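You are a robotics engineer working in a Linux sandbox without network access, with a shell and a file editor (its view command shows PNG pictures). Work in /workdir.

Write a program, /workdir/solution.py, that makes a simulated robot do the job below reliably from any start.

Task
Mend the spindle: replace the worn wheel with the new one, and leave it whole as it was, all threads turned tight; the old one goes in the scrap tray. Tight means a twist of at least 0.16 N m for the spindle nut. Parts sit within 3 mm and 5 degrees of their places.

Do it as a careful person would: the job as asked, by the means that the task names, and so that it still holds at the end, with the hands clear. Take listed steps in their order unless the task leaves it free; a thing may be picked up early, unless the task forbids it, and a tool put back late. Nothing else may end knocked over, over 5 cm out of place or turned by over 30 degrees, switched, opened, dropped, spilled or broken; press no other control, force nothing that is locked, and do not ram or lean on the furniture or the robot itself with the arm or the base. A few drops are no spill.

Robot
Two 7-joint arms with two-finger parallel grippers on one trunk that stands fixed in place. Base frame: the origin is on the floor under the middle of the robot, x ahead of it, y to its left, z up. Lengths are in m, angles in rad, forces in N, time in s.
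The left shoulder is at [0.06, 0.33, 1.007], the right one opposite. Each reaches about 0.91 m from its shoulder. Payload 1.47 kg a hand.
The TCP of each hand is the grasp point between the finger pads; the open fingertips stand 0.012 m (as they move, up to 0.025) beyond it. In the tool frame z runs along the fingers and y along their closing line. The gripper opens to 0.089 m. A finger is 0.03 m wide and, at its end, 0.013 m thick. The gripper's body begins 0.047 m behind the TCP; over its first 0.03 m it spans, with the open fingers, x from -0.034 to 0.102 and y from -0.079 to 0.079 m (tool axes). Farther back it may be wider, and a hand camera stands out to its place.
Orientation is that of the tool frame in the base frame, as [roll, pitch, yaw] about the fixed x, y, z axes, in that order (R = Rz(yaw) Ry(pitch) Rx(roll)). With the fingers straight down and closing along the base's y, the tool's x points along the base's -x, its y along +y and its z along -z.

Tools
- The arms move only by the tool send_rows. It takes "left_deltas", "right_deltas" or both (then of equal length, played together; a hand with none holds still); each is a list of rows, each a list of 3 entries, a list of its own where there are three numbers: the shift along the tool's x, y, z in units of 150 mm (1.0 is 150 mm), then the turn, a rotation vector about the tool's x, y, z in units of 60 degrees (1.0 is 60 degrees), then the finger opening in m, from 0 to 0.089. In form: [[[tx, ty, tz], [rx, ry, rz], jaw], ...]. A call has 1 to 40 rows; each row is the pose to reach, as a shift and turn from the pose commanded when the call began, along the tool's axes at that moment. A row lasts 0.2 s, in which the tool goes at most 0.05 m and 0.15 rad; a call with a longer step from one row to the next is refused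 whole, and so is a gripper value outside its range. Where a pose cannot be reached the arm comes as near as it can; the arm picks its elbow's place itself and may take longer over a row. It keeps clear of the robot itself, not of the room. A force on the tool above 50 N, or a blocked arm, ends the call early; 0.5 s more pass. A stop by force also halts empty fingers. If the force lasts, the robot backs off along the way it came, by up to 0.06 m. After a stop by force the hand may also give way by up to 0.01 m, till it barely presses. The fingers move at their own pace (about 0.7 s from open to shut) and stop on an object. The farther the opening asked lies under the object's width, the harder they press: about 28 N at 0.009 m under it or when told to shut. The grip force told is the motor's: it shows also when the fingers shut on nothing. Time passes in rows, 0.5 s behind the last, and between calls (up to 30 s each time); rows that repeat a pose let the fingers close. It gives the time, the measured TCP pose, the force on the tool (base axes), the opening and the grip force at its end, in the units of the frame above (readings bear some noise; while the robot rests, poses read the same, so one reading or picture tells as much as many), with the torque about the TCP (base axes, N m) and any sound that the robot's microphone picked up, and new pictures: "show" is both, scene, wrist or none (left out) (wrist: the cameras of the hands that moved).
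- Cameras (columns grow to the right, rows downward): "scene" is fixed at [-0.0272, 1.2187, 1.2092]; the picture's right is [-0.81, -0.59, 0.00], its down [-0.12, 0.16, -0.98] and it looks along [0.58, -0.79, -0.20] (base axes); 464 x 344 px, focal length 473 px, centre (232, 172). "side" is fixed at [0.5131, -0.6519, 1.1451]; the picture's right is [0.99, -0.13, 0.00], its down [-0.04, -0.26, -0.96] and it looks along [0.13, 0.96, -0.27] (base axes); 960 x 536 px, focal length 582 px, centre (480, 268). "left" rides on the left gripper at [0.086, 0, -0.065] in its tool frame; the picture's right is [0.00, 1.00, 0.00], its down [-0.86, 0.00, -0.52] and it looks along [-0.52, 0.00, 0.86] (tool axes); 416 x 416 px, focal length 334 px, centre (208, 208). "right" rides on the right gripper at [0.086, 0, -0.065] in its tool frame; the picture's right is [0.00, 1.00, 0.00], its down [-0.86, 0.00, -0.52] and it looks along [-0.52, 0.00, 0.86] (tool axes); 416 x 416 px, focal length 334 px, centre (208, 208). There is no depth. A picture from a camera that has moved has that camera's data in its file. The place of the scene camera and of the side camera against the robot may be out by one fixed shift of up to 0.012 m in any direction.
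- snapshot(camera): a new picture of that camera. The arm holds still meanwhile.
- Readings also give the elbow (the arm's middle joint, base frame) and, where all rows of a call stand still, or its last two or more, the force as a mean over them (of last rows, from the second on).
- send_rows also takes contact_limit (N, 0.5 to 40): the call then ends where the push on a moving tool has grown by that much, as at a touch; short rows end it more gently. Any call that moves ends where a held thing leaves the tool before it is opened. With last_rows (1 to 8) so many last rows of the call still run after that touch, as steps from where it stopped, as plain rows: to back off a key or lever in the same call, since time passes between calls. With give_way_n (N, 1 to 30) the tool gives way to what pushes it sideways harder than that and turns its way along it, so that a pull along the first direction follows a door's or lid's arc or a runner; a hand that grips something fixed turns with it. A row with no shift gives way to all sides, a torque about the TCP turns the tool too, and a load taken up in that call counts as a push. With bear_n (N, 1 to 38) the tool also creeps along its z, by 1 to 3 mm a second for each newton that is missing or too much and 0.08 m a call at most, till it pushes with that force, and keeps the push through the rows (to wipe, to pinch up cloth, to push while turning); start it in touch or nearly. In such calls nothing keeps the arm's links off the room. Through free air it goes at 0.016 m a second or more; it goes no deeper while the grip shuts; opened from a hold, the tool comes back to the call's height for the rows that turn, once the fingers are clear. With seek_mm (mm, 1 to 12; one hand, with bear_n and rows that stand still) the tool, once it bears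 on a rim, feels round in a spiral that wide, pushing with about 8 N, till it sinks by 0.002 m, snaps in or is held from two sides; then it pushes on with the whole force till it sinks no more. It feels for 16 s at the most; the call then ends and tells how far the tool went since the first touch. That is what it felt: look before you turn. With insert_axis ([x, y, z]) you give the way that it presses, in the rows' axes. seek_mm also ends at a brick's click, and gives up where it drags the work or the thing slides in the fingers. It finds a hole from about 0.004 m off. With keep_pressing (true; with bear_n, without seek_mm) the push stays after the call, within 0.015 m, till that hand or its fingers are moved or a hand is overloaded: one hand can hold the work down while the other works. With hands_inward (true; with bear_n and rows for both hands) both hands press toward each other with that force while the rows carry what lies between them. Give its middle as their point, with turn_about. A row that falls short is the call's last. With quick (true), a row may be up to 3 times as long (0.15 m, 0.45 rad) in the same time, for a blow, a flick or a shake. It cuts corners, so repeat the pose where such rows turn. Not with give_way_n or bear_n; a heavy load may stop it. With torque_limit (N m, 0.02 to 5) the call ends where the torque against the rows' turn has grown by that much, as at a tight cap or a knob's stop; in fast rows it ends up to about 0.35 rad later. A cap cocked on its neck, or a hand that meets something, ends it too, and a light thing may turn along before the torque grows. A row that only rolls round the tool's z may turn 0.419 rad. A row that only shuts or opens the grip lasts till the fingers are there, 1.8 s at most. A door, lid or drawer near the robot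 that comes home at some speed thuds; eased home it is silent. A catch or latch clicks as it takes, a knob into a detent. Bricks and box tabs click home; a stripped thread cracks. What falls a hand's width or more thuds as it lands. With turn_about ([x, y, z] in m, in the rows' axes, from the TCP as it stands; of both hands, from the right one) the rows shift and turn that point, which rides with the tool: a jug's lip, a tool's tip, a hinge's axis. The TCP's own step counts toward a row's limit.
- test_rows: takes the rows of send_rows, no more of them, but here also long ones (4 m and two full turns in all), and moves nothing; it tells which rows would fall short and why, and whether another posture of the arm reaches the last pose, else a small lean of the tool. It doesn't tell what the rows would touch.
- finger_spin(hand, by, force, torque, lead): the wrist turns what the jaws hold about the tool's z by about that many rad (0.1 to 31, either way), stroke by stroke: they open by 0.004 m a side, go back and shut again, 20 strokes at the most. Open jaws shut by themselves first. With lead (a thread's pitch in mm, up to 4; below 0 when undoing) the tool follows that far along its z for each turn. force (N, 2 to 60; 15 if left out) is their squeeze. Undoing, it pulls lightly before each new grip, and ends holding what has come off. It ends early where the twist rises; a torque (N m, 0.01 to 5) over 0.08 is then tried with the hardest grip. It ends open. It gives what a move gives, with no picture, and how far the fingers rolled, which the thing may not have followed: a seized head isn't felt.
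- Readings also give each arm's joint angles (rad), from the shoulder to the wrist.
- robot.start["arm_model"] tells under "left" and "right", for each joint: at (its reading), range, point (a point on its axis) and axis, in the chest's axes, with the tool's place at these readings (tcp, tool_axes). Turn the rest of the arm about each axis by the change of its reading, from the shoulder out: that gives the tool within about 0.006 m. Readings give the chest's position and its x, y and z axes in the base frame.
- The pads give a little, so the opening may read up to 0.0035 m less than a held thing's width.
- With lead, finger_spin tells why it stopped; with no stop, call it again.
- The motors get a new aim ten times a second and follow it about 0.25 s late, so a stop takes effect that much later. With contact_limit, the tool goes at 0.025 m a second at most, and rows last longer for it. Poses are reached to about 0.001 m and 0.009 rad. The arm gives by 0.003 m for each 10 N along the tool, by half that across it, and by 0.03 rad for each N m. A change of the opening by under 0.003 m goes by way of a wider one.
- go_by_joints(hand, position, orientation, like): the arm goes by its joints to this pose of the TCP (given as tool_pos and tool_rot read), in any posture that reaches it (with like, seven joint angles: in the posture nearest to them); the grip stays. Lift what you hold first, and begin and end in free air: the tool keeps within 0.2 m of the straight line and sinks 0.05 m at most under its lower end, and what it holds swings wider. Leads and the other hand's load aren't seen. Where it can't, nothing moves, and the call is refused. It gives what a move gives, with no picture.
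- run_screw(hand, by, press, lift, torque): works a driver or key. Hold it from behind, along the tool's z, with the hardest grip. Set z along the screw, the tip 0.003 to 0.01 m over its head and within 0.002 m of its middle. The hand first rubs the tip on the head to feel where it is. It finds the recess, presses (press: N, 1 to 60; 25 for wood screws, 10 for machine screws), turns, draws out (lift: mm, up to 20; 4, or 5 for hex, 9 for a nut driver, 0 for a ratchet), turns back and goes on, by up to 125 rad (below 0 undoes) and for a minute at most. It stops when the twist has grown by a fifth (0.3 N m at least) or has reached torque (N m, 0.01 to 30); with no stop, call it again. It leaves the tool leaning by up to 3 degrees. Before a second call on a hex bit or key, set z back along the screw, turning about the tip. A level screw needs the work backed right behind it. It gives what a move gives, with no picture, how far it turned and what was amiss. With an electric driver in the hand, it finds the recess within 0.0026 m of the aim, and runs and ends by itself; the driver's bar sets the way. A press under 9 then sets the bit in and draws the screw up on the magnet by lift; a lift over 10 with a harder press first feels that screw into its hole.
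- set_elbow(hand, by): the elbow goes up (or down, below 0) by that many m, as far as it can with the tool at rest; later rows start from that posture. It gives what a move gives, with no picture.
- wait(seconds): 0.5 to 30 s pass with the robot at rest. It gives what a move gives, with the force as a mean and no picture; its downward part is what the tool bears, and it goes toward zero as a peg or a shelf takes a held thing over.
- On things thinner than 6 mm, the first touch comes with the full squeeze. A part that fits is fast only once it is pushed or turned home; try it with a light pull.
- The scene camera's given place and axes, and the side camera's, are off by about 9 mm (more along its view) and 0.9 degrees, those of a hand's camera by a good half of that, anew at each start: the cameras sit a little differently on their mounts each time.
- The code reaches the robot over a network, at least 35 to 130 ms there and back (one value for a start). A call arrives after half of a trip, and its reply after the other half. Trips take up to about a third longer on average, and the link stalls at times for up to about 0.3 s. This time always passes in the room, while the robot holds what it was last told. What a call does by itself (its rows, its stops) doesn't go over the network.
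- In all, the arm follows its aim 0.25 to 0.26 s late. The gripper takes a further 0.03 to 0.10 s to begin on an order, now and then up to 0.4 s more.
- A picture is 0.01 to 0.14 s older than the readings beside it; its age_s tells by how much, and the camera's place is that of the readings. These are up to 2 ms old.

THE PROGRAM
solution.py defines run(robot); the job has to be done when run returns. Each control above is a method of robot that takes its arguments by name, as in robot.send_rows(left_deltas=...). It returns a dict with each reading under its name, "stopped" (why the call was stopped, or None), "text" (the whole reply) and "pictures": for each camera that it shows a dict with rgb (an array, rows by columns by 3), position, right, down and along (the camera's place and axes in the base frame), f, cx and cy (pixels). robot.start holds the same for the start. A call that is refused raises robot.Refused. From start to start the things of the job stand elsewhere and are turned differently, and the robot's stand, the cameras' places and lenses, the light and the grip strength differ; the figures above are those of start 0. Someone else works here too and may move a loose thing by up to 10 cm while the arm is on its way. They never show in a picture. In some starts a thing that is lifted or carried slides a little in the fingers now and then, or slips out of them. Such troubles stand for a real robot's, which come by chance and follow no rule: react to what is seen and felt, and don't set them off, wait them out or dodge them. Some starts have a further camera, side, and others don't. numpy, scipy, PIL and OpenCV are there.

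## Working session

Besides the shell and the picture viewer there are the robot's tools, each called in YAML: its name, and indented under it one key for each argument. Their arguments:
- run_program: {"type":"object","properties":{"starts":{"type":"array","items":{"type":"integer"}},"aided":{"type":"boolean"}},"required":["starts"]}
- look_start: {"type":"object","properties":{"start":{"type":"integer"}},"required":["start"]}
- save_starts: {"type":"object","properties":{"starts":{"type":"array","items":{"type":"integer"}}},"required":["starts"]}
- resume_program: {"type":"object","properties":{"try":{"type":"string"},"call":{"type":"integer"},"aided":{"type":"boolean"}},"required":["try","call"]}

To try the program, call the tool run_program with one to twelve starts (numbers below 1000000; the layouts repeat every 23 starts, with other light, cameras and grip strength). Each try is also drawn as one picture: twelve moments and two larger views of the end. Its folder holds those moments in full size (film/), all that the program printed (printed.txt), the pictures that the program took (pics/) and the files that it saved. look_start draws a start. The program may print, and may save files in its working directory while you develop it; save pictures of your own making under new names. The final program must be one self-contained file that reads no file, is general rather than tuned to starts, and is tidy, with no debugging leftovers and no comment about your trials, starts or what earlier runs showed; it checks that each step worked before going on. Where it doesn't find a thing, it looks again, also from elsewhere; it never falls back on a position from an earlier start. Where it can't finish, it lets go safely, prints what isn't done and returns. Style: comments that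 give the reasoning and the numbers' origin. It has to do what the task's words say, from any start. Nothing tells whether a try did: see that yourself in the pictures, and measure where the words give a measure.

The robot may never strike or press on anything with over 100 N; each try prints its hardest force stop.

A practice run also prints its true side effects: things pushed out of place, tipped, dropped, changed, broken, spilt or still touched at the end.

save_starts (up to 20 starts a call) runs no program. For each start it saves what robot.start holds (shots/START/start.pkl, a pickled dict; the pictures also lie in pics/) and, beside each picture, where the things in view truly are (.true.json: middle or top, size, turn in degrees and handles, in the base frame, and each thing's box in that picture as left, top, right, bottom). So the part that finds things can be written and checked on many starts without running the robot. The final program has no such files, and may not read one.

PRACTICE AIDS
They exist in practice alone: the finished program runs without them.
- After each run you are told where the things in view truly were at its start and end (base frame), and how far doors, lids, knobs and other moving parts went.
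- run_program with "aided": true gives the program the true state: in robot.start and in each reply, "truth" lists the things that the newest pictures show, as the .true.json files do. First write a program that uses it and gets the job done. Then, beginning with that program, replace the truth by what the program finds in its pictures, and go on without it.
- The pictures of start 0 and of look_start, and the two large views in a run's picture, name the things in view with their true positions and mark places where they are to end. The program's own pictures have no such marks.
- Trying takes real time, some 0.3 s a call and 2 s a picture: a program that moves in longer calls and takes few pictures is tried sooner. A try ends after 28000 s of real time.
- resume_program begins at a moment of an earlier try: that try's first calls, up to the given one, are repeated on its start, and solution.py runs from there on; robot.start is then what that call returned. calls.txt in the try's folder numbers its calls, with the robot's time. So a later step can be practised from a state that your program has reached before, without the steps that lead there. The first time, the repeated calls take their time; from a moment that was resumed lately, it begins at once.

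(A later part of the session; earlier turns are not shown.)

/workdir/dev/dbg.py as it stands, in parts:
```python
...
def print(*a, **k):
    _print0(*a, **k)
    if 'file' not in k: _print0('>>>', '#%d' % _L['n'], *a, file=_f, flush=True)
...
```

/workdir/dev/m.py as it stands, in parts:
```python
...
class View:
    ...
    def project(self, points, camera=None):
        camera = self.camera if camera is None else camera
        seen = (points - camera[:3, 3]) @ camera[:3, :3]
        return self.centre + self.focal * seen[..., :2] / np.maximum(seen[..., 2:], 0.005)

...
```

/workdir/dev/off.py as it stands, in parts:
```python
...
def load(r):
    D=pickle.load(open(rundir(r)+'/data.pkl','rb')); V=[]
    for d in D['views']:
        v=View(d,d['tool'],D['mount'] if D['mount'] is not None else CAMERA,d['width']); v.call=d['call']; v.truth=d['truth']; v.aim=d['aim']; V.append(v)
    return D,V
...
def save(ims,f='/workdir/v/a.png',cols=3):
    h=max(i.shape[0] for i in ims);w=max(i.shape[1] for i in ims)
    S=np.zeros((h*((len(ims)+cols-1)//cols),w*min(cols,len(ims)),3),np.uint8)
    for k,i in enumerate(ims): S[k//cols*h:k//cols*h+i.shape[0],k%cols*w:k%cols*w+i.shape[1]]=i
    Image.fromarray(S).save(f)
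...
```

```bash
cd /workdir && sed -n 300,600p src/e_job.py
```

```text
                self.frames[thing] = frame
                return True
        return False

    def on_spindle(self, part, above=0.0):
        """Look whether the part is on the spindle, about this far over its seat; if so its frame is noted."""
        self.travel(self.over(self.spindle @ hand_down(0, 0.1)))
        view = self.arm.look()
        hidden = view.hidden([] if part is HOOD else placed(self.spindle, [COLUMN, drum(0.005, 0.135, SHAFT_TIP)]))
        frame, share = fit(view, part.contours, raised(self.seat(part), above), ON_SPINDLE, hidden)
        if share > FITS:
            self.frames[part] = frame
        return share > FITS

    def search(self, thing):
        """Look for a thing whose place is not known: on the spindle, then all over the bench."""
        self.frames.pop(thing, None)
        if thing is not TRAY and self.on_spindle(thing):
            return
        for tool in self.stations():
            self.travel(tool)
            if self.spot(self.arm.look(), thing):
                return
        raise Trouble(f'the {thing.name} is nowhere to be seen')

    # ------------------------------------------------------------ taking up

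    def close_on(self, part, tool, in_hand):
        if self.arm.touch(tool) and self.arm.aim[2, 3] > tool[2, 3] + 0.003:
            raise Trouble(f'the fingers met something over the {part.name}')
        self.arm.move(jaw=0.0)
        self.held, self.in_hand = part, in_hand
        del self.frames[part]
        self.check_hold()

    def spin_nut(self, turns, torque):
        """The hand drifts as it spins, so it is set anew for each call.  This one height holds the nut tight or loose."""
        tool = raised(self.seat(NUT), 0.005) @ grip_on(NUT, 0, 0)
        self.arm.settle(raised(tool, 0.04))
        self.go(tool, jaw=NUT.width + SPARE)
        self.arm.spin(turns, torque)
        reply = self.arm.reply['text']
        if 'come off' in reply:
            self.arm.jaw = 0.0
            self.held, self.in_hand = NUT, inv(self.arm.aim) @ raised(self.seat(NUT), NUT_LOOSE)
            self.in_hand[:2, 3] = 0
            del self.frames[NUT]
        self.go(raised(self.arm.aim, 0.04), step=0.01)
        return reply

    def unscrew(self):
        """The nut is some six turns on."""
        for _ in range(8):
            self.spin_nut(-2, 0.6)
            if self.held:
                return
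        raise GiveUp('the spindle nut does not come off')

    def draw_out(self, part, start, end):
        """Where the hand has no room round a part, a fingertip pressed on it with 4 N slides it along."""
        self.go(raised(start, 0.015))
        if not self.arm.touch(raised(start, -0.006)):
            raise Trouble(f'the fingertip missed the {part.name}')
        shift = end @ inv(start)
        self.arm.move(shift @ self.arm.aim, step=0.004, bear_n=4, insert_axis=(-self.arm.aim[2, :3]).tolist())
        self.frames[part] = shift @ self.frames[part]
        self.go(raised(self.arm.aim, 0.03))

    def take_up(self, part, target):
        """Someone may have moved it: look on the way down, and again until it is where the hand is aimed."""
        for _ in range(TRIES):
            before, grip = self.frames[part], self.plan_grip(part, target)
            draw = None if grip else self.plan_draw(part)
            tool = (grip or draw)[0]
            self.arm.jaw = part.width + WIDE if grip else OPEN
            if self.site(part) == 'spindle':
                self.travel(raised(tool, 0.03))
                if part is NUT:
                    return self.unscrew()
            else:
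                self.travel(raised(tool, 0.07))
                if not self.spot(self.arm.look(), part):
                    self.search(part)
                    continue
                change = inv(before) @ self.frames[part]
                if np.linalg.norm(change[:3, 3]) > 0.012 or (part is HOOD and abs(heading(change)) > 0.2):
                    continue
                if draw:
                    self.draw_out(part, *(pose((self.frames[part] - before)[:3, 3]) @ end for end in draw))
                    continue
                tool = self.frames[part] @ inv(grip[1]) if part is HOOD else pose((self.frames[part] - before)[:3, 3]) @ tool
            self.go(raised(tool, 0.025))
            self.close_on(part, tool, grip[1])
            return self.go(raised(self.arm.aim, 0.05), step=0.008)
        raise Trouble(f'the {part.name} does not stay where it was seen')

    # ------------------------------------------------------------ putting down

    def measure_hold(self, view):
        """Where the held part lies in the fingers now."""
        part = self.held
        results = [fit(view, part.contours, view.tool @ self.in_hand @ pose(turn=(0, swing, 0)), IN_FINGERS, view.hidden(), 18)
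                   for swing in (0.0, -0.2, 0.2)]
        frame, share = max(results, key=lambda result: result[1])
        if share > FITS:
            self.in_hand = inv(view.tool) @ frame
        return share > FITS

    def free_spots(self, part):
        """Resting frames on bare bench, best first: roomy, beside the spindle, and well within reach."""
        free = self.bench & (self.heights() <= self.level + 1e-4)
        free &= ~footprint(placed(self.frames[TRAY], TRAY.bodies))
        room = distance_from(~free) - part.radius
        stretch = np.linalg.norm(GRID - self.arm.shoulder[:2], axis=2)
        inland = distance_from(self.table == 0)
        score = (np.minimum(room, 0.05) + 0.5 * np.minimum(inland, 0.13) - np.maximum(0, stretch - 0.63)
                 - 0.15 * np.linalg.norm(GRID - self.spindle[:2, 3], axis=2) - 10 * (room < 0.015))
        for _ in range(8):
            cell = np.unravel_index(score.argmax(), score.shape)
            if score[cell] > -1:
                yield upright((*GRID[cell], self.level), heading(self.spindle)) @ pose(-part.middle) @ part.rest
            score[np.linalg.norm(GRID - GRID[cell], axis=2) < 0.05] = -10

    def is_bare(self, view, part, frame):
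        under = cv2.dilate(footprint(placed(frame, part.bodies)).astype(np.uint8), disc(7)) > 0
        shown = view.plan(~view.hidden(self.load(view) + placed(self.spindle, SPINDLE)), self.level)
        return np.sum(under & shown & ~view.plan(view.colour('bench'), self.level)) * CELL ** 2 < 0.0004

    def release_at(self, target):
        plan = self.plan_release(self.held, self.in_hand, target)
        if plan is None:
            raise BadGrip(f'the grip on the {self.held.name} does not serve where it is to go')
        return plan

    def let_go(self, frame):
        part, self.held = self.held, None
        self.frames[part] = frame
        self.go(self.arm.aim, jaw=part.width + SPARE)
        self.go(raised(self.arm.aim, 0.06), step=0.015)

    def lower(self, tool, target):
        part = self.held
        self.travel(raised(tool, 0.03))
        self.measure_hold(self.arm.look())
        tool = target @ inv(self.in_hand)
        self.go(raised(tool, 0.012))
        touched = self.arm.touch(raised(tool, -0.01))
        self.check_hold()
        if not touched or self.arm.aim[2, 3] > tool[2, 3] + 0.006:
            raise Trouble(f'the {part.name} did not come down where it should')
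        self.let_go(target)
        if not self.spot(self.arm.look(), part):
            self.search(part)

    def put_on_bench(self):
        part = self.held
        for target in self.free_spots(part):
            plan = self.plan_release(part, self.in_hand, target)
            if plan:
                self.travel(self.over(plan[0]))
                if self.is_bare(self.arm.look(), part, plan[1]):
                    return self.lower(*plan)
        raise Trouble(f'there is no free spot for the {part.name}')

    def put_in_tray(self):
        for _ in range(TRIES):
            before = self.frames[TRAY]
            self.travel(raised(self.release_at(self.target(self.held, 'tray'))[0], 0.13))
            if not self.spot(self.arm.look(), TRAY):
                self.search(TRAY)
            elif apart(before, self.frames[TRAY]) < 0.012:
                return self.lower(*self.release_at(self.target(self.held, 'tray')))
        raise Trouble('the scrap tray does not stay where it was seen')

    # ------------------------------------------------------------ putting together

    def gap(self, seat):
        """How far the held part is over its seat."""
        return (self.arm.felt() @ self.in_hand)[2, 3] - seat[2, 3]

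    def put_on_shaft(self):
        part = self.held
        loose = NUT_LOOSE if part is NUT else 0.0
        tool, seat = self.release_at(raised(self.seat(part), loose))
        clear = self.level + SHAFT_TIP - seat[2, 3]
        self.travel(raised(tool, clear + 0.02))
        if not self.measure_hold(self.arm.look()):
            raise BadGrip(f'the {part.name} cannot be made out in the fingers')
        tool = seat @ inv(self.in_hand)
        self.go(raised(tool, clear + 0.005))
        self.arm.touch(raised(tool, -0.004))
        # It may stand on the shaft's tip or on the shoulder under the thread; feeling round finds the way on.
        for _ in range(2):
            self.check_hold()
            if self.gap(seat) > 0.0025:
                self.arm.bear(6, seek_mm=4)
        self.check_hold()
        if self.gap(seat) > 0.0025:
            raise Trouble(f'the {part.name} does not go down the shaft')
        self.let_go(seat)
        if not self.on_spindle(part, loose):
            self.search(part)

    def put_on_column(self):
        tool, seat = self.release_at(self.seat(HOOD))
        self.travel(raised(tool, 0.03))
        if not self.measure_hold(self.arm.look()):
            raise BadGrip('the dust hood cannot be made out in the fingers')
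        tool = seat @ inv(self.in_hand)
        self.go(raised(tool, 0.015))
        self.arm.touch(raised(tool, -0.003))
        snapped = self.arm.says('snap')
        self.check_hold()
        # The pins are 9 mm long.  A wider spiral than 3 mm could slide them off the column's top.
        if self.gap(seat) > 0.005:
            self.arm.bear(12, seek_mm=3)
            snapped = self.arm.says('snap')
        for force in (12, 20):
            if not snapped and self.gap(seat) < 0.005:
                self.arm.bear(force)
                snapped = self.arm.says('snap')
        if not snapped:
            raise Trouble('the dust hood does not snap into the column')
        self.let_go(seat)
        if not self.on_spindle(HOOD):
            self.search(HOOD)

    def tighten(self):
        for _ in range(6):
            if 'rose to the torque' in self.spin_nut(2, TIGHT):
                break
        else:
            raise GiveUp('the spindle nut does not get tight')
        if not self.on_spindle(NUT):
            raise GiveUp('the spindle nut is no longer on the shaft')

    # ------------------------------------------------------------ the steps

    def put(self, site):
        try:
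            if site == 'tray':
                return self.put_in_tray()
            if site == 'spindle':
                return self.put_on_column() if self.held is HOOD else self.put_on_shaft()
        except BadGrip as trouble:
            print(f'Setting it down for a new grip: {trouble}.')
        return self.put_on_bench()

    def bring(self, part, site):
        """Take a part to the bench, the tray or the spindle, from wherever it is or gets to."""
        for _ in range(TRIES):
            try:
                if not self.held and part not in self.frames:
                    self.search(part)
                if not self.held and self.site(part) != site:
                    self.take_up(part, self.target(part, site))
                if self.held:
                    self.put(site)
                if self.site(part) == site:
                    return
            except Trouble as trouble:
                print(f'Trying again: {trouble}.')
                self.arm.move(self.over(self.arm.aim), jaw=None if self.held else OPEN, step=0.015)
                self.arm.settle(self.arm.aim)
        raise GiveUp(f'the {part.name} could not be brought to the {site}')

    def steps(self):
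        yield 'find the spindle, the new wheel and the tray', self.survey
        for part in (HOOD, NUT, FLANGE):
            yield f'take off the {part.name}', lambda part=part: self.bring(part, 'bench')
        yield 'scrap the worn wheel', lambda: self.bring(WORN_WHEEL, 'tray')
        for part in (NEW_WHEEL, FLANGE, NUT):
            yield f'put on the {part.name}', lambda part=part: self.bring(part, 'spindle')
        yield 'tighten the spindle nut', self.tighten
        yield 'put on the dust hood', lambda: self.bring(HOOD, 'spindle')

    def withdraw(self):
        """Set down what is still held, and take the hand up and back from the work."""
        if self.held:
            try:
                self.put_on_bench()
            except Trouble as trouble:
                print(f'Not set down: {trouble}.')
        if self.spindle is not None:
            self.arm.move(self.over(self.arm.aim))
            self.arm.move(self.spindle @ pose((-0.15, 0, 0.36)) @ hand_down(0, NADIR))


def run(robot):
    job = Job(robot)
    steps = list(job.steps())
    try:
        while steps:
            steps[0][1]()
            steps.pop(0)
    except (GiveUp, Trouble, robot.Refused) as reason:
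        print(f'Stopped: {reason}.')
        print('Not done: ' + '; '.join(name for name, _ in steps) + '.')
    job.withdraw()
```

```bash
cd /workdir && cat dev/dbg.py dev/off.py dev/x_drop.py dev/build.sh dev/lg.sh dev/ed.py; grep DROP runs/022*/log.txt | cut -c1-200
```

```text
# ======== development hooks
import pickle as _pk, functools as _ft, traceback as _tb, time as _time
np.set_printoptions(precision=1, suppress=True, linewidth=170)
_L = {'truth': {}, 'views': [], 'job': None, 'n': 0, 'fits': [], 'calls': []}
class _Proxy:
    def __init__(s, r): s.r = r; s.start = r.start; s.Refused = r.Refused; s.note(r.start)
    def note(s, rep):
        for t in rep.get('truth', []) or []: _L['truth'][t['name']] = dict(t, n=_L['n'])
    def __getattr__(s, k):
        def call(**kw):
            _L['n'] += 1
            try: rep = getattr(s.r, k)(**kw)
            except s.Refused as e:
                _log('   REFUSED', k, e); raise
            s.note(rep)
            _L['calls'].append((_L['n'], k, {a: b for a, b in kw.items() if 'deltas' not in a}, {a: b for a, b in rep.items() if a not in ('pictures', 'text')}, rep['text'] if k == 'finger_spin' else ''))
            ex = [x for x in rep['text'].split('\n') if not x.startswith(('left_', 'right_', 'clock', 'chest', 'left joints allow', 'right joints allow'))]
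            ex = [x[:170].replace("the force on the tool changed by as much as was asked; the commanded pose now lies on the row's line, as far along as the tool got", 'touch') for x in ex if x.strip()]
            if ex and k != 'snapshot':
                h = _L['job'].arm.hand if _L['job'].arm else 'left'
                _log('   #%d' % _L['n'], k, {a: b for a, b in kw.items() if a in ('bear_n', 'seek_mm', 'by')}, rep.get(h + '_tool_pos'), rep.get(h + '_width'), rep.get(h + '_force'), ex)
            return rep
        return call
_f = None
def _log(*a):
    print(*a, file=_f, flush=True)
def _err(name, frame):
    t = _L['truth'].get({'scrap tray': 'scrap'}.get(name, name))
    if not t: return ''
    if name == 'scrap tray': return 'err %s' % ((frame[:3, 3] + (0, 0, 0.004) - t['top']) * 1000)
    c = {'dust hood': (-0.023, 0, -0.0025), 'spindle nut': (0, 0, 0.01), 'clamp flange': (0, 0, 0.005)}.get(name, (0, 0, 0.008))
    return 'err %s true %s tilt %s/%.1f age %d' % ((at(frame, c) - t['centre']) * 1000, t['centre'], t.get('tilt'), math.degrees(tilt(frame)), _L['n'] - t['n'])
def _wrap(cls, name, after=None, before=False):
    fn = getattr(cls, name)
    @_ft.wraps(fn)
    def w(self, *a, **k):
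        ar = [getattr(x, 'name', x) for x in a if isinstance(x, (Thing, str))]
        if before: _log('#%d' % _L['n'], name, ar)
        out = fn(self, *a, **k)
        if after: after(self, a, out)
        return out
    setattr(cls, name, w)
for _n in ('bring', 'take_up', 'search', 'put_on_bench', 'put_in_tray', 'put_on_shaft', 'put_on_column', 'tighten', 'withdraw', 'draw_out'): _wrap(Job, _n, before=True)
def _shares():
    s = [round(float(x[-1]), 2) for x in _L['fits'][_L.get('k', 0):]]; _L['k'] = len(_L['fits']); return s
_wrap(Job, 'spot', lambda s, a, o: _log('  #%d spot' % _L['n'], a[1].name, o, _shares(), _err(a[1].name, s.frames[a[1]]) if o else _err(a[1].name, np.eye(4))))
_wrap(Job, 'on_spindle', lambda s, a, o: _log('  #%d on_spindle' % _L['n'], a[0].name, o, _shares(), ('off seat %s ' % ((s.frames[a[0]] - s.seat(a[0]))[:3, 3] * 1000) + _err(a[0].name, s.frames[a[0]])) if o else _err(a[0].name, s.seat(a[0]))))
_wrap(Job, 'measure_hold', lambda s, a, o: _log('  #%d hold' % _L['n'], s.held.name, o, _shares(), s.in_hand[:3, 3] * 1000, 'rot', np.degrees(Rotation.from_matrix(s.in_hand[:3, :3] @ np.diag([1, -1, -1])).as_rotvec()), _err(s.held.name, a[0].tool @ s.in_hand)))
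_wrap(Job, 'plan_grip', lambda s, a, o: o and _log('  grip yaw %.0f lean %.0f' % (math.degrees(wrap(heading(o[0]) - heading(s.spindle))), 180 - math.degrees(tilt(o[0]))), o[1][:3, 3] * 1000))
_wrap(Job, 'is_bare', lambda s, a, o: _log('  bare', o, at(inv(s.spindle), a[2][:3, 3]) * 1000))
_wrap(Job, 'gap', lambda s, a, o: _log('  gap %.1f' % (o * 1000)))
_wrap(Job, 'find_spindle', lambda s, a, o: _log('first', _shares(), s.spindle[:3, 3] * 1000, '%.1f' % math.degrees(heading(s.spindle))))
def _sv(s, a, o):
    d = inv(CAMERA) @ s.arm.mount
    _log('spindle', s.spindle[:3, 3] * 1000, '%.2f' % math.degrees(heading(s.spindle)), 'cal', d[:3, 3] * 1000, Rotation.from_matrix(d[:3, :3]).as_rotvec() * 1000)
    im = np.dstack([np.clip((s.heights() - s.level) * 1200, 0, 255), s.bench * 120, (s.heights() > s.level + 1e-4) * 160]).astype(np.uint8)
    cv2.imwrite('map.png', im[::-1, ::-1, ::-1])
_wrap(Job, 'survey', _sv)
_fit0 = fit
def fit(view, contours, start, spread, hidden, search=10):
    o = _fit0(view, contours, start, spread, hidden, search)
    name = [t.name for t in (HOOD, NUT, FLANGE, WORN_WHEEL, NEW_WHEEL, TRAY) if t.contours is contours] + ['column']
    _L['fits'].append((view.n, name[0], start, spread, np.packbits(hidden), search, o[0], o[1]))
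    return o
_cal0 = calibrate
def calibrate(v, s):
    o = _cal0(v, s); _log('calibration share %.2f' % o[2]); _L['cal'] = (len(v), s, o); return o
_look0 = Arm.look
def _look(self):
    v = _look0(self); v.n = len(_L['views'])
    _L['views'].append(dict(rgb=v.rgb.astype(np.uint8), f=v.focal, cx=v.centre[0] + .5, cy=v.centre[1] + .5, tool=v.tool, width=v.width, call=_L['n'], aim=self.aim,
                            truth={k: t for k, t in _L['truth'].items() if t['n'] == _L['n']}))
    return v
Arm.look = _look
_init0 = Job.__init__
def _init(self, r): _init0(self, r); _L['job'] = self
Job.__init__ = _init
_print0 = print
def print(*a, **k):
    _print0(*a, **k)
    if 'file' not in k: _print0('>>>', '#%d' % _L['n'], *a, file=_f, flush=True)
_run0 = run
def run(robot):
    global _f
    _f = open('log.txt', 'w'); t = _time.process_time()
    try: _run0(_Proxy(robot))
    except Exception:
        print(_tb.format_exc()[-900:])
    j = _L['job']
    _log('calls', _L['n'], 'cpu %.0f' % (_time.process_time() - t))
    _pk.dump(dict(calls=_L['calls'], views=_L['views'], fits=_L['fits'], cal=_L.get('cal'), spindle=j.spindle, mount=j.arm.mount if j.arm else None), open('data.pkl', 'wb'))
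import sys; sys.path.insert(0,'/workdir/dev')
from m import *
import m, pickle, glob
from PIL import Image
np.set_printoptions(precision=2,suppress=True,linewidth=160)
TH={t.name:t for t in (HOOD, NUT, FLANGE, WORN_WHEEL, NEW_WHEEL, TRAY)}
def rundir(r): return glob.glob('/workdir/runs/%s*'%r)[0] if not r.startswith('/') else r
def load(r):
    D=pickle.load(open(rundir(r)+'/data.pkl','rb')); V=[]
    for d in D['views']:
        v=View(d,d['tool'],D['mount'] if D['mount'] is not None else CAMERA,d['width']); v.call=d['call']; v.truth=d['truth']; v.aim=d['aim']; V.append(v)
    return D,V
def img(v,sc=2,txt=''):
    im=cv2.resize(v.rgb.astype(np.uint8),None,fx=sc,fy=sc,interpolation=cv2.INTER_CUBIC)
    cv2.putText(im,'#%d %s'%(v.call,txt),(3,14),0,0.5,(255,0,255),1); return im
def dots(im,uv,sc,col=(255,0,255),r=1):
    for p in uv: cv2.circle(im,tuple(np.round((p+.5)*sc-.5).astype(int).tolist()),r,col,-1)
def hulls(im,v,bodies,sc,col=(0,255,255)):
    for b in bodies: cv2.polylines(im,[np.round(cv2.convexHull(((v.project(b)+.5)*sc-.5).astype(np.float32))).astype(np.int32)],True,col,1)
def save(ims,f='/workdir/v/a.png',cols=3):
    h=max(i.shape[0] for i in ims);w=max(i.shape[1] for i in ims)
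    S=np.zeros((h*((len(ims)+cols-1)//cols),w*min(cols,len(ims)),3),np.uint8)
    for k,i in enumerate(ims): S[k//cols*h:k//cols*h+i.shape[0],k%cols*w:k%cols*w+i.shape[1]]=i
    Image.fromarray(S).save(f)
def overlay(v,name,frame,hidden,sc=2,txt=''):
    im=img(v,sc,txt)
    for c in TH[name].contours:
        p,n=trace(v,c,frame,hidden); dots(im,v.project(at(frame,p)),sc,r=0 if sc<1.5 else 1)
    return im
def job_of(r):
    D,V=load(r); s=int(rundir(r).split('start')[-1])%23
    class R: Refused=Exception
    R.start=pickle.load(open('/workdir/shots/%d/start.pkl'%s,'rb')); R.start['arm_model']=pickle.load(open('/workdir/dev/arm_model0.pkl','rb'))
    j=Job(R); j.arm=Arm(R,'right' if s in (5,13) else 'left'); j.spindle=D['spindle']; j.arm.mount=D['mount']
    views=V[:D['cal'][0]]
    j.frames={p:j.seat(p) for p in (HOOD,NUT,FLANGE,WORN_WHEEL)}
    j.bench=np.any([view.plan(view.colour('bench'), j.level) for view in views], 0)
    for t in (TRAY,NEW_WHEEL): any(j.spot(v,t) for v in views[::-1])
    j.map_clutter(views)
    return j,D,V
def zoom(v,name,frame,hidden,sc=7,half=60,gain=2.0,txt=''):
    cs=TH[name].contours
    im=cv2.resize(np.clip(255*(v.rgb/255)**(1/gain),0,255).astype(np.uint8),None,fx=sc,fy=sc,interpolation=cv2.INTER_CUBIC)
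    for c in cs:
        p,n=trace(v,c,frame,hidden); dots(im,v.project(at(frame,p)),sc,r=1)
    p,n,f,t=match(v,cs,frame,hidden,2); dots(im,f,sc,(0,255,0),1)
    c=np.clip(v.project(frame[:3,3]),half,416-half).astype(int)
    im=im[(c[1]-half)*sc:(c[1]+half)*sc,(c[0]-half)*sc:(c[0]+half)*sc].copy()
    cv2.putText(im,'#%d %s'%(v.call,txt),(3,14),0,0.5,(255,0,255),1); return im
def hid(f): return np.unpackbits(f[4]).reshape(416,416)>0
if __name__=='__main__':
    D,V=load(sys.argv[1]); calls=[int(x) for x in sys.argv[4:]]; sc=float(sys.argv[2]); ims=[]
    for k,v in enumerate(V):
        if v.call in calls:
            F=[f for f in D['fits'] if f[0]==k]
            if F:
                f=max(F,key=lambda f:f[-1]); ims.append(overlay(v,f[1],f[6],np.unpackbits(f[4]).reshape(v.shape)>0,sc,'%s %.2f'%(f[1],f[-1])))
            else: ims.append(img(v,sc))
    save(ims,cols=int(sys.argv[3]))

# ---- practice: drop each part near the spindle and record how it lands
import random as _rd
def _run0(robot):
    job = Job(robot); job.survey(); a = job.arm
    rng = _rd.Random(hash(tuple(robot.start['left_tool_pos'])) % 100000)
    _L['drops'] = []
    for part in (HOOD, NUT, FLANGE, WORN_WHEEL, NEW_WHEEL):
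        try: job.take_up(part, None)
        except Trouble as e:
            _log('trouble', e); 
            if part in job.frames: break
            a.move(job.over(a.aim), jaw=OPEN)
            if job.on_spindle(part): job.take_up(part, None)
            else: continue
        ang = rng.choice((-1, 1)) * rng.uniform(1.2, 2.2); r = rng.uniform(0.02, 0.075) if rng.random() < 0.8 else rng.uniform(0.1, 0.2)
        d = job.spindle[:3, :3] @ (math.cos(ang), math.sin(ang), 0)
        try:
            job.go(job.over(a.aim))
            if part is NEW_WHEEL: job.travel(job.over(job.spindle @ hand_down(0, 0.1)))
            job.go(pose(d * (r - 0.015)) @ a.aim)
            a.move(pose(d * 0.03) @ a.aim, jaw=OPEN, step=0.015)
        except Trouble as e: a.move(jaw=OPEN)
        job.held = None
        robot.wait(seconds=3)
        n0 = len(_L['views']); _L['truth'].pop(part.name, None)
        for tool in job.stations(): a.move(job.over(a.aim)); a.move(tool); a.look()
        t = _L['truth'].get(part.name); n1 = len(_L['views'])
        if t is None:
            for c in robot.start['pictures']:
                if c in ('scene', 'side'): robot.snapshot(camera=c)
            t = _L['truth'].get(part.name)
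        if t is None: _log('DROP', part.name, 'r %.3f' % r, 'LOST'); continue
        p = np.array(t['centre']); q = at(inv(job.spindle), p)
        _log('DROP', part.name, 'r %.3f' % r, (q * 1000).round(), 'tilt', t['tilt'], 'yaw', t['yaw'])
        if p[2] > 0.7:
            for tool in job.around(p): a.move(tool); a.look()
        _L['drops'].append(dict(name=part.name, truth=t, far=(n0, n1), near=(n1, len(_L['views'])), known={k.name: f for k, f in job.frames.items()}))
        _pk.dump(_L['drops'], open('drops.pkl', 'wb'))
        if q[2] > 0.11 and part is not NEW_WHEEL:
            if part is HOOD or t['tilt'] > 5 or math.hypot(*q[:2]) > 0.005: break
            job.frames[part] = job.seat(part); break
        if part is HOOD and t['tilt'] < 20: job.frames[HOOD] = upright((*p[:2], 0.74), math.radians(t['yaw'] + 90)) @ pose((0.023, 0, 0)) @ HOOD.rest
cd /workdir
cat src/a_head.py src/b_things.py src/c_vision.py src/d_arm.py src/e_job.py > dev/m.py
if [ "$1" = final ]; then cp dev/m.py solution.py; else cat dev/m.py dev/dbg.py > solution.py; fi
python3 -c "import ast;ast.parse(open('/workdir/solution.py').read())" && wc -l solution.py
# usage: lg.sh RUN pattern before after
grep -B${3:-4} -A${4:-6} -- "$2" /workdir/runs/$1/log.txt | sed -e 's/stopped in row \([0-9]*\) ([a-z]* hand)/row\1/; s/send_rows {}//; s/ age 0//; s/  */ /g' | cut -c1-${5:-170}
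def sub(f,a,b,n=1):
    f='/workdir/src/'+f if not f.startswith('/') else f
    s=open(f).read(); assert s.count(a)>=1,(f,a)
    assert n!=1 or s.count(a)==1,(f,a,s.count(a))
    open(f,'w').write(s.replace(a,b))
def between(f,a,b,new):
    f='/workdir/src/'+f if not f.startswith('/') else f
    s=open(f).read(); i=s.index(a); j=s.index(b,i) if b else len(s)
    open(f,'w').write(s[:i]+new+s[j:])
runs/022_start23/log.txt:DROP dust hood r 0.035 [  21. -139.   28.] tilt 180 yaw -142.0
runs/022_start23/log.txt:DROP spindle nut r 0.038 [  0. -64.  19.] tilt 180 yaw -92.0
runs/022_start23/log.txt:DROP clamp flange r 0.200 [ 38. 138.   6.] tilt 0 yaw -90.0
runs/022_start23/log.txt:DROP worn wheel r 0.041 [-193. -171.    9.] tilt 180 yaw 51.0
runs/022_start23/log.txt:DROP new wheel r 0.050 [ -96. -193.    9.] tilt 180 yaw -29.0
runs/022_start24/log.txt:DROP dust hood r 0.038 [-172.  152.   17.] tilt 17 yaw -124.0
runs/022_start24/log.txt:DROP spindle nut r 0.065 [-30.  58.  26.] tilt 90 yaw 100.0
runs/022_start24/log.txt:DROP clamp flange r 0.055 [-125.  101.    7.] tilt 180 yaw -156.0
runs/022_start24/log.txt:DROP worn wheel r 0.071 [-18. 196.  10.] tilt 0 yaw -101.0
runs/022_start24/log.txt:DROP new wheel r 0.021 [ 16. 109.  10.] tilt 0 yaw 134.0
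runs/022_start25/log.txt:DROP dust hood r 0.025 [-641. -664. -694.] tilt 114 yaw 52.0
runs/022_start25/log.txt:DROP spindle nut r 0.049 [-2809.   470.  -723.] tilt 90 yaw 41.0
runs/022_start25/log.txt:DROP clamp flange r 0.053 [ 23. -74.  14.] tilt 180 yaw 141.0
runs/022_start25/log.txt:DROP worn wheel r 0.065 [  3. 228.   9.] tilt 0 yaw -141.0
runs/022_start26/log.txt:DROP dust hood r 0.057 [-146. -186.   14.] tilt 17 yaw -157.0
runs/022_start26/log.txt:DROP spindle nut r 0.148 [  -3. -207.    9.] tilt 180 yaw -87.0
runs/022_start26/log.txt:DROP clamp flange r 0.041 [123. -52.   4.] tilt 180 yaw -72.0
runs/022_start26/log.txt:DROP worn wheel r 0.036 [-191. -141.   28.] tilt 90 yaw 14.0
runs/022_start26/log.txt:DROP new wheel r 0.028 [  96. -371.    7.] tilt 0 yaw -40.0
runs/022_start28/log.txt:DROP dust hood r 0.031 [  22. -218.   25.] tilt 34 yaw 127.0
runs/022_start28/log.txt:DROP spindle nut r 0.040 [ 35. 142.   9.] tilt 180 yaw -160.0
runs/022_start28/log.txt:DROP clamp flange r 0.037 LOST
runs/022_start28/log.txt:DROP worn wheel r 0.027 LOST
runs/022_start28/log.txt:DROP new wheel r 0.067 LOST
runs/022_start29/log.txt:DROP dust hood r 0.025 [-143. -137.   28.] tilt 180 yaw 0.0
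runs/022_start29/log.txt:DROP spindle nut r 0.023 [-10. 350.  11.] tilt 180 yaw 92.0
runs/022_start29/log.txt:DROP clamp flange r 0.045 [-12.  62.  14.] tilt 180 yaw 123.0
runs/022_start29/log.txt:DROP worn wheel r 0.067 [   9. -107.    9.] tilt 0 yaw -90.0
runs/022_start29/log.txt:DROP new wheel r 0.034 [-2511.  5780.  -731.] tilt 180 yaw 53.0
runs/022_start30/log.txt:DROP dust hood r 0.033 [ 45. 333.  15.] tilt 17 yaw 155.0
runs/022_start30/log.txt:DROP spindle nut r 0.163 [  10. -199.   10.] tilt 180 yaw 90.0
runs/022_start30/log.txt:DROP clamp flange r 0.029 [14. 85. 10.] tilt 163 yaw 31.0
runs/022_start30/log.txt:DROP worn wheel r 0.113 [ 22. -96.  13.] tilt 171 yaw 90.0
runs/022_start30/log.txt:DROP new wheel r 0.110 [-30. 215.   8.] tilt 0 yaw 110.0
runs/022_start34/log.txt:DROP dust hood r 0.111 [  18. -156.   45.] tilt 114 yaw 54.0
runs/022_start34/log.txt:DROP spindle nut r 0.056 [-117. -218.   10.] tilt 180 yaw -164.0
runs/022_start34/log.txt:DROP clamp flange r 0.069 [ -6. -55.  13.] tilt 0 yaw -87.0
runs/022_start34/log.txt:DROP worn wheel r 0.067 [ 32. 232.   8.] tilt 0 yaw -95.0
runs/022_start34/log.txt:DROP new wheel r 0.028 [ -57. -163.    8.] tilt 180 yaw -91.0
runs/022_start38/log.txt:DROP dust hood r 0.045 [-30. 157.  45.] tilt 114 yaw -179.0
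runs/022_start38/log.txt:DROP spindle nut r 0.025 [-73. 187.  10.] tilt 0 yaw 78.0
runs/022_start38/log.txt:DROP clamp flange r 0.027 [ -42. -104.    5.] tilt 180 yaw -52.0
runs/022_start38/log.txt:DROP worn wheel r 0.075 [ -17. -126.   15.] tilt 165 yaw 12.0
runs/022_start38/log.txt:DROP new wheel r 0.022 [  46. -108.    8.] tilt 180 yaw -52.0
runs/022_start39/log.txt:DROP dust hood r 0.045 [-88.  90.  29.] tilt 180 yaw 112.0
runs/022_start39/log.txt:DROP spindle nut r 0.071 [-94. 287.  18.] tilt 90 yaw 130.0
runs/022_start39/log.txt:DROP clamp flange r 0.134 [  9. 121.  16.] tilt 146 yaw -161.0
runs/022_start39/log.txt:DROP worn wheel r 0.028 [-138. -201.   10.] tilt 0 yaw -117.0
runs/022_start40/log.txt:DROP dust hood r 0.033 [-64. 256.  20.] tilt 24 yaw 173.0
runs/022_start40/log.txt:DROP spindle nut r 0.044 [11. 83. 17.] tilt 98 yaw -9.0
runs/022_start40/log.txt:DROP clamp flange r 0.052 [ 59. 152.   5.] tilt 180 yaw -61.0
runs/022_start40/log.txt:DROP worn wheel r 0.046 [ 18. 126.   8.] tilt 0 yaw 171.0
```

```bash
cd /workdir && bash dev/build.sh && cat > dev/drops.py <<'E'
from off import *
import functools
@functools.lru_cache(None)
def cached(r): return load(r)
def drops():
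    out=[]
    for f in sorted(glob.glob('/workdir/runs/022_*/drops.pkl')):
        r=f.split('/')[3]
        for d in pickle.load(open(f,'rb')):
            d['run']=r; out.append(d)
    return out
def crop(v,p,half=55,sc=2.4,gain=1.6):
    c=np.clip(v.project(np.array(p)),half,416-half).astype(int)
    im=np.clip(255*(v.rgb/255)**(1/gain),0,255).astype(np.uint8)[c[1]-half:c[1]+half,c[0]-half:c[0]+half]
    return cv2.resize(im,None,fx=sc,fy=sc,interpolation=cv2.INTER_CUBIC)
if __name__=='__main__':
    ims=[]
    for d in drops():
        if d['name']!=sys.argv[1] or d['truth']['centre'][2]<.7: continue
        D,V=cached(d['run'])
        for k in list(range(*d['near']))[:2]:
            im=crop(V[k],d['truth']['centre'],int(sys.argv[2]),130/int(sys.argv[2])); cv2.putText(im,'%s t%s'%(d['run'][-2:],d['truth']['tilt']),(3,14),0,0.5,(255,0,255),1); ims.append(im)
    save(ims,cols=6)
E
cd dev && python3 drops.py 'spindle nut' 36
```

```text
1271 solution.py
```

View /workdir/v/a.png

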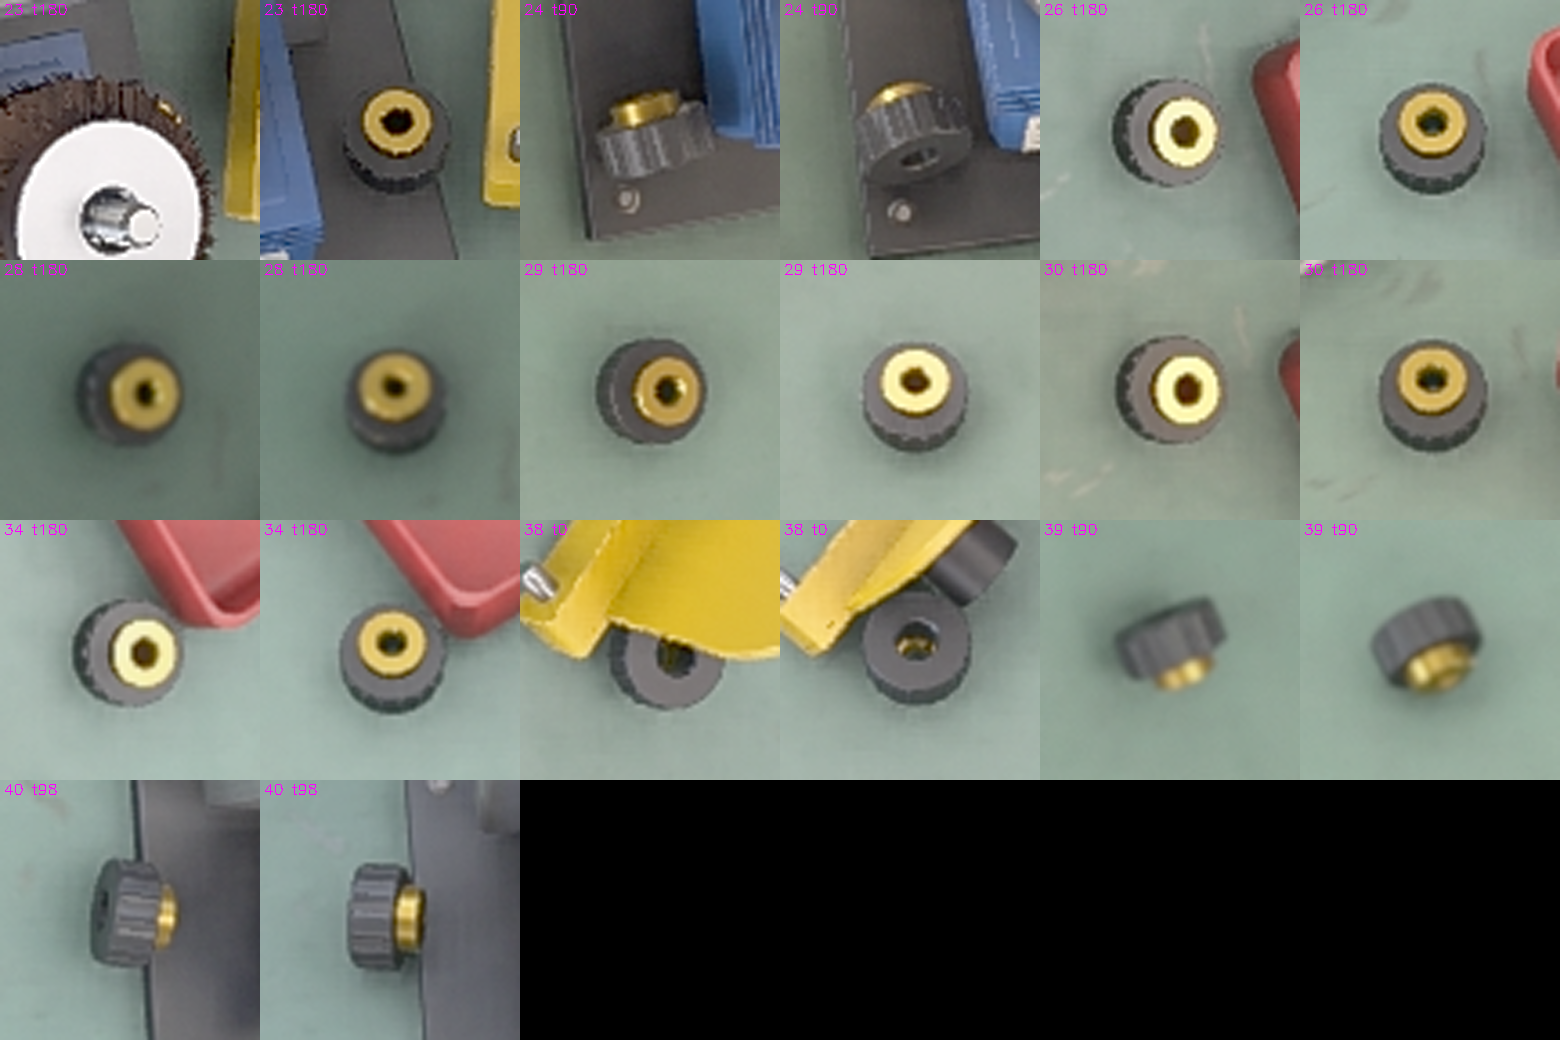

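```bash
cd /workdir/dev && python3 - <<'E'
from drops import *
ims=[]
for name,half in (('dust hood',85),('clamp flange',40)):
    for d in drops():
        if d['name']!=name or d['truth']['centre'][2]<.7: continue
        if name=='dust hood' and d['truth']['tilt']==17: continue
        D,V=cached(d['run'])
        for k in list(range(*d['near']))[:2 if half>50 else 1]:
            im=crop(V[k],d['truth']['centre'],half,130/half); cv2.putText(im,'%s t%s'%(d['run'][-2:],d['truth']['tilt']),(3,14),0,0.5,(255,0,255),1); ims.append(im)
save(ims,cols=6)
E
```

```text
(no output)
```

View /workdir/v/a.png

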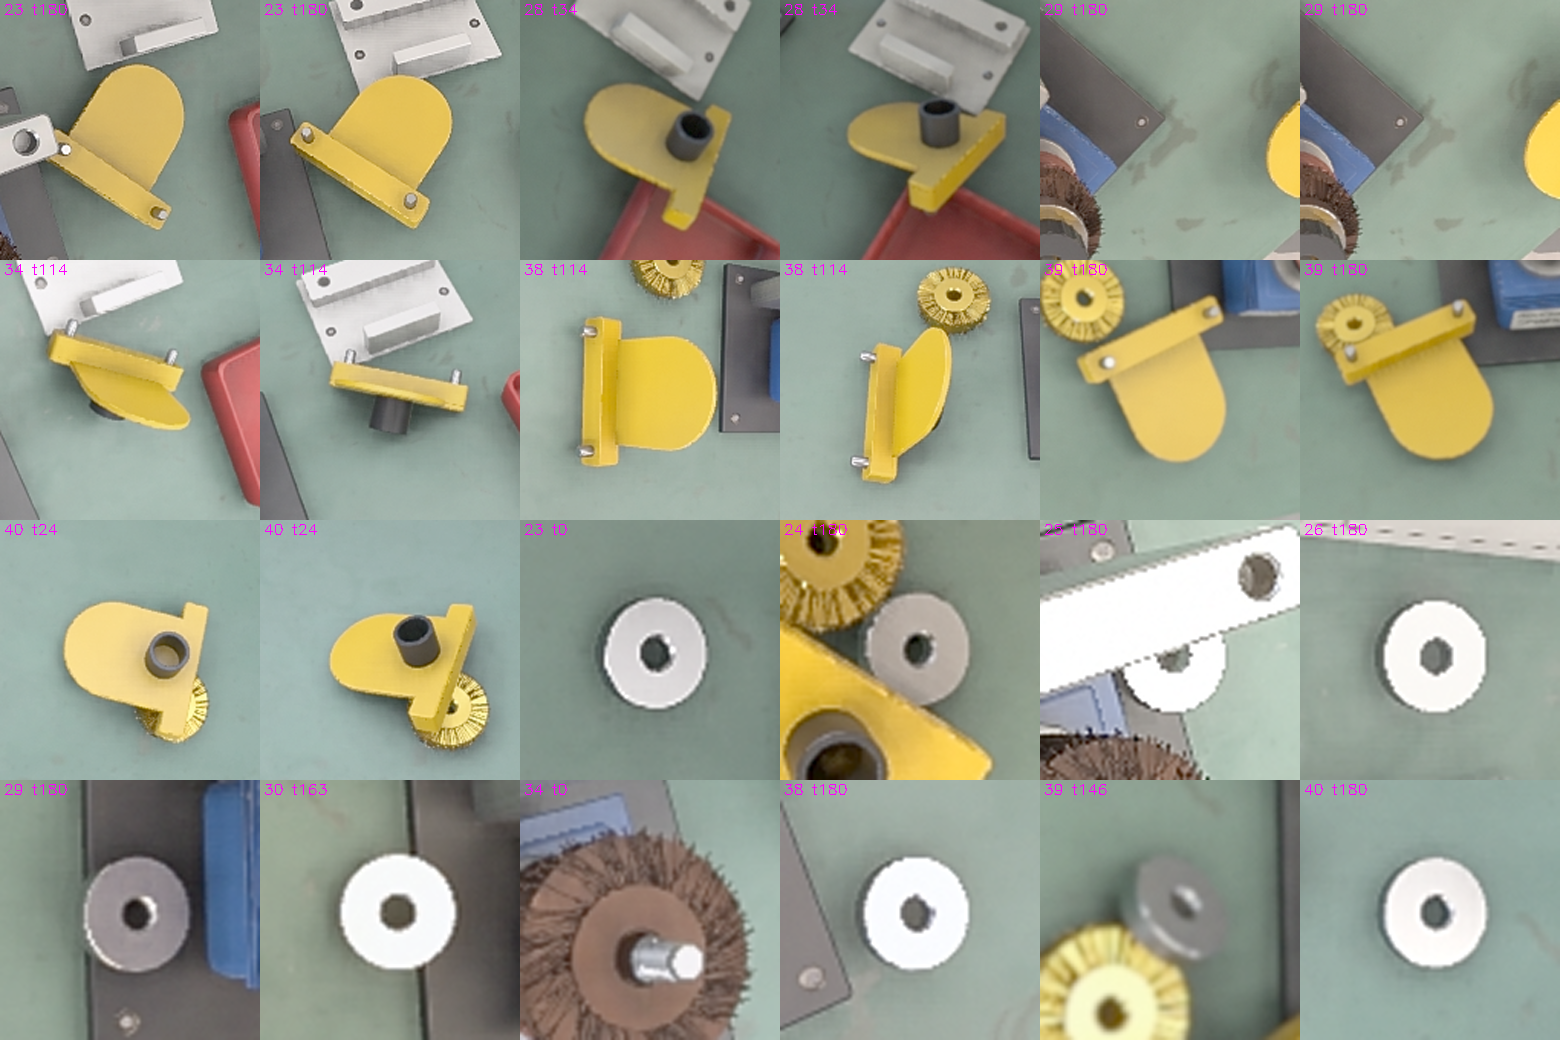

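```bash
cd /workdir/dev && python3 - <<'E'
from drops import *
am=pickle.load(open('/workdir/dev/arm_model0.pkl','rb'))
for h in am: print(h, np.array(am[h]['range']).T, np.array(am[h]['at']))
print(np.array(am['left']['point']), np.array(am['left']['axis']), am['left']['tcp'])
D,V=cached('022_start38'); ims=[]
d=[d for d in drops() if d['run']=='022_start38'][-1]
for k in list(range(*d['far']))[1:3]+list(range(*d['near']))[:1]: ims.append(img(V[k],1.25))
save(ims,cols=3)
print([ (d['run'][-2:],d['name'][:6],d['far'][1]-d['far'][0],d['near'][1]-d['near'][0]) for d in drops()][:12])
E
cat kin.py
```

```text
left [[-3.05 -2.02 -3.05 -0.05 -3.05 -1.66 -3.05]
 [ 3.05  2.06  3.05  3.16  3.05  3.11  3.05]] [ 1.67 -0.86 -0.79  1.64 -0.67  2.08 -2.42]
right [[-3.05 -2.02 -3.05 -0.05 -3.05 -1.66 -3.05]
 [ 3.05  2.06  3.05  3.16  3.05  3.11  3.05]] [ 0.51 -0.01  0.23  1.4   0.    1.75 -2.4 ]
[[0.06 0.33 0.  ]
 [0.06 0.33 0.  ]
 [0.08 0.55 0.19]
 [0.12 0.52 0.22]
 [0.35 0.38 0.44]
 [0.35 0.38 0.44]
 [0.41 0.33 0.34]] [[ 0.    0.   -1.  ]
 [ 0.99 -0.1   0.  ]
 [-0.08 -0.76 -0.65]
 [ 0.75  0.39 -0.54]
 [-0.65  0.58 -0.49]
 [ 0.66  0.75 -0.  ]
 [ 0.    0.    1.  ]] [0.4071, 0.3309, 0.1924]
[('23', 'dust h', 4, 3), ('23', 'spindl', 4, 3), ('23', 'clamp ', 4, 3), ('23', 'worn w', 4, 4), ('23', 'new wh', 4, 4), ('24', 'dust h', 4, 4), ('24', 'spindl', 4, 4), ('24', 'clamp ', 4, 4), ('24', 'worn w', 4, 3), ('24', 'new wh', 4, 3), ('25', 'dust h', 4, 0), ('25', 'spindl', 4, 0)]
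class Kin:
    def __init__(s, m, chest=(0,0,1.007)):
        s.q0=np.array(m['at']); s.lim=np.array(m['range'])
        s.pt=np.array(m['point'])+chest; s.ax=np.array(m['axis']); s.ax/=np.linalg.norm(s.ax,axis=1)[:,None]
        s.tcp=np.array(m['tcp'])+chest; s.R0=Rot.from_matrix(np.array(m['tool_axes']).T).as_matrix()
    def fk(s,q):
        R=np.eye(3); t=np.zeros(3); P=[];A=[]
        Rs=Rot.from_rotvec(s.ax*(np.asarray(q)-s.q0)[:,None]).as_matrix()
        for i in range(7):
            P.append(R@s.pt[i]+t); A.append(R@s.ax[i])
            t=t+R@(s.pt[i]-Rs[i]@s.pt[i]); R=R@Rs[i]
        return R@s.tcp+t, R@s.R0, np.array(P), np.array(A)
    def ik(s,p,R,q,pref=None):
        q=np.array(q,float)
        for it in range(150):
            pp,RR,P,A=s.fk(q)
            e=np.r_[p-pp,0.3*Rot.from_matrix(R@RR.T).as_rotvec()]
            J=np.vstack([np.cross(A,pp-P).T,0.3*A.T])
            J=np.vstack([J,[0,0,0.1,0,0,0,0]]); e=np.r_[e,-0.1*q[2]]
            dq=J.T@np.linalg.solve(J@J.T+1e-4*np.eye(7),e)
            dq*=min(1,0.3/max(1e-9,np.abs(dq).max()))
            q=np.clip(q+dq,s.lim[:,0],s.lim[:,1])
            if np.abs(dq).max()<1e-4: break
        return q,np.linalg.norm(e[:6])
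```

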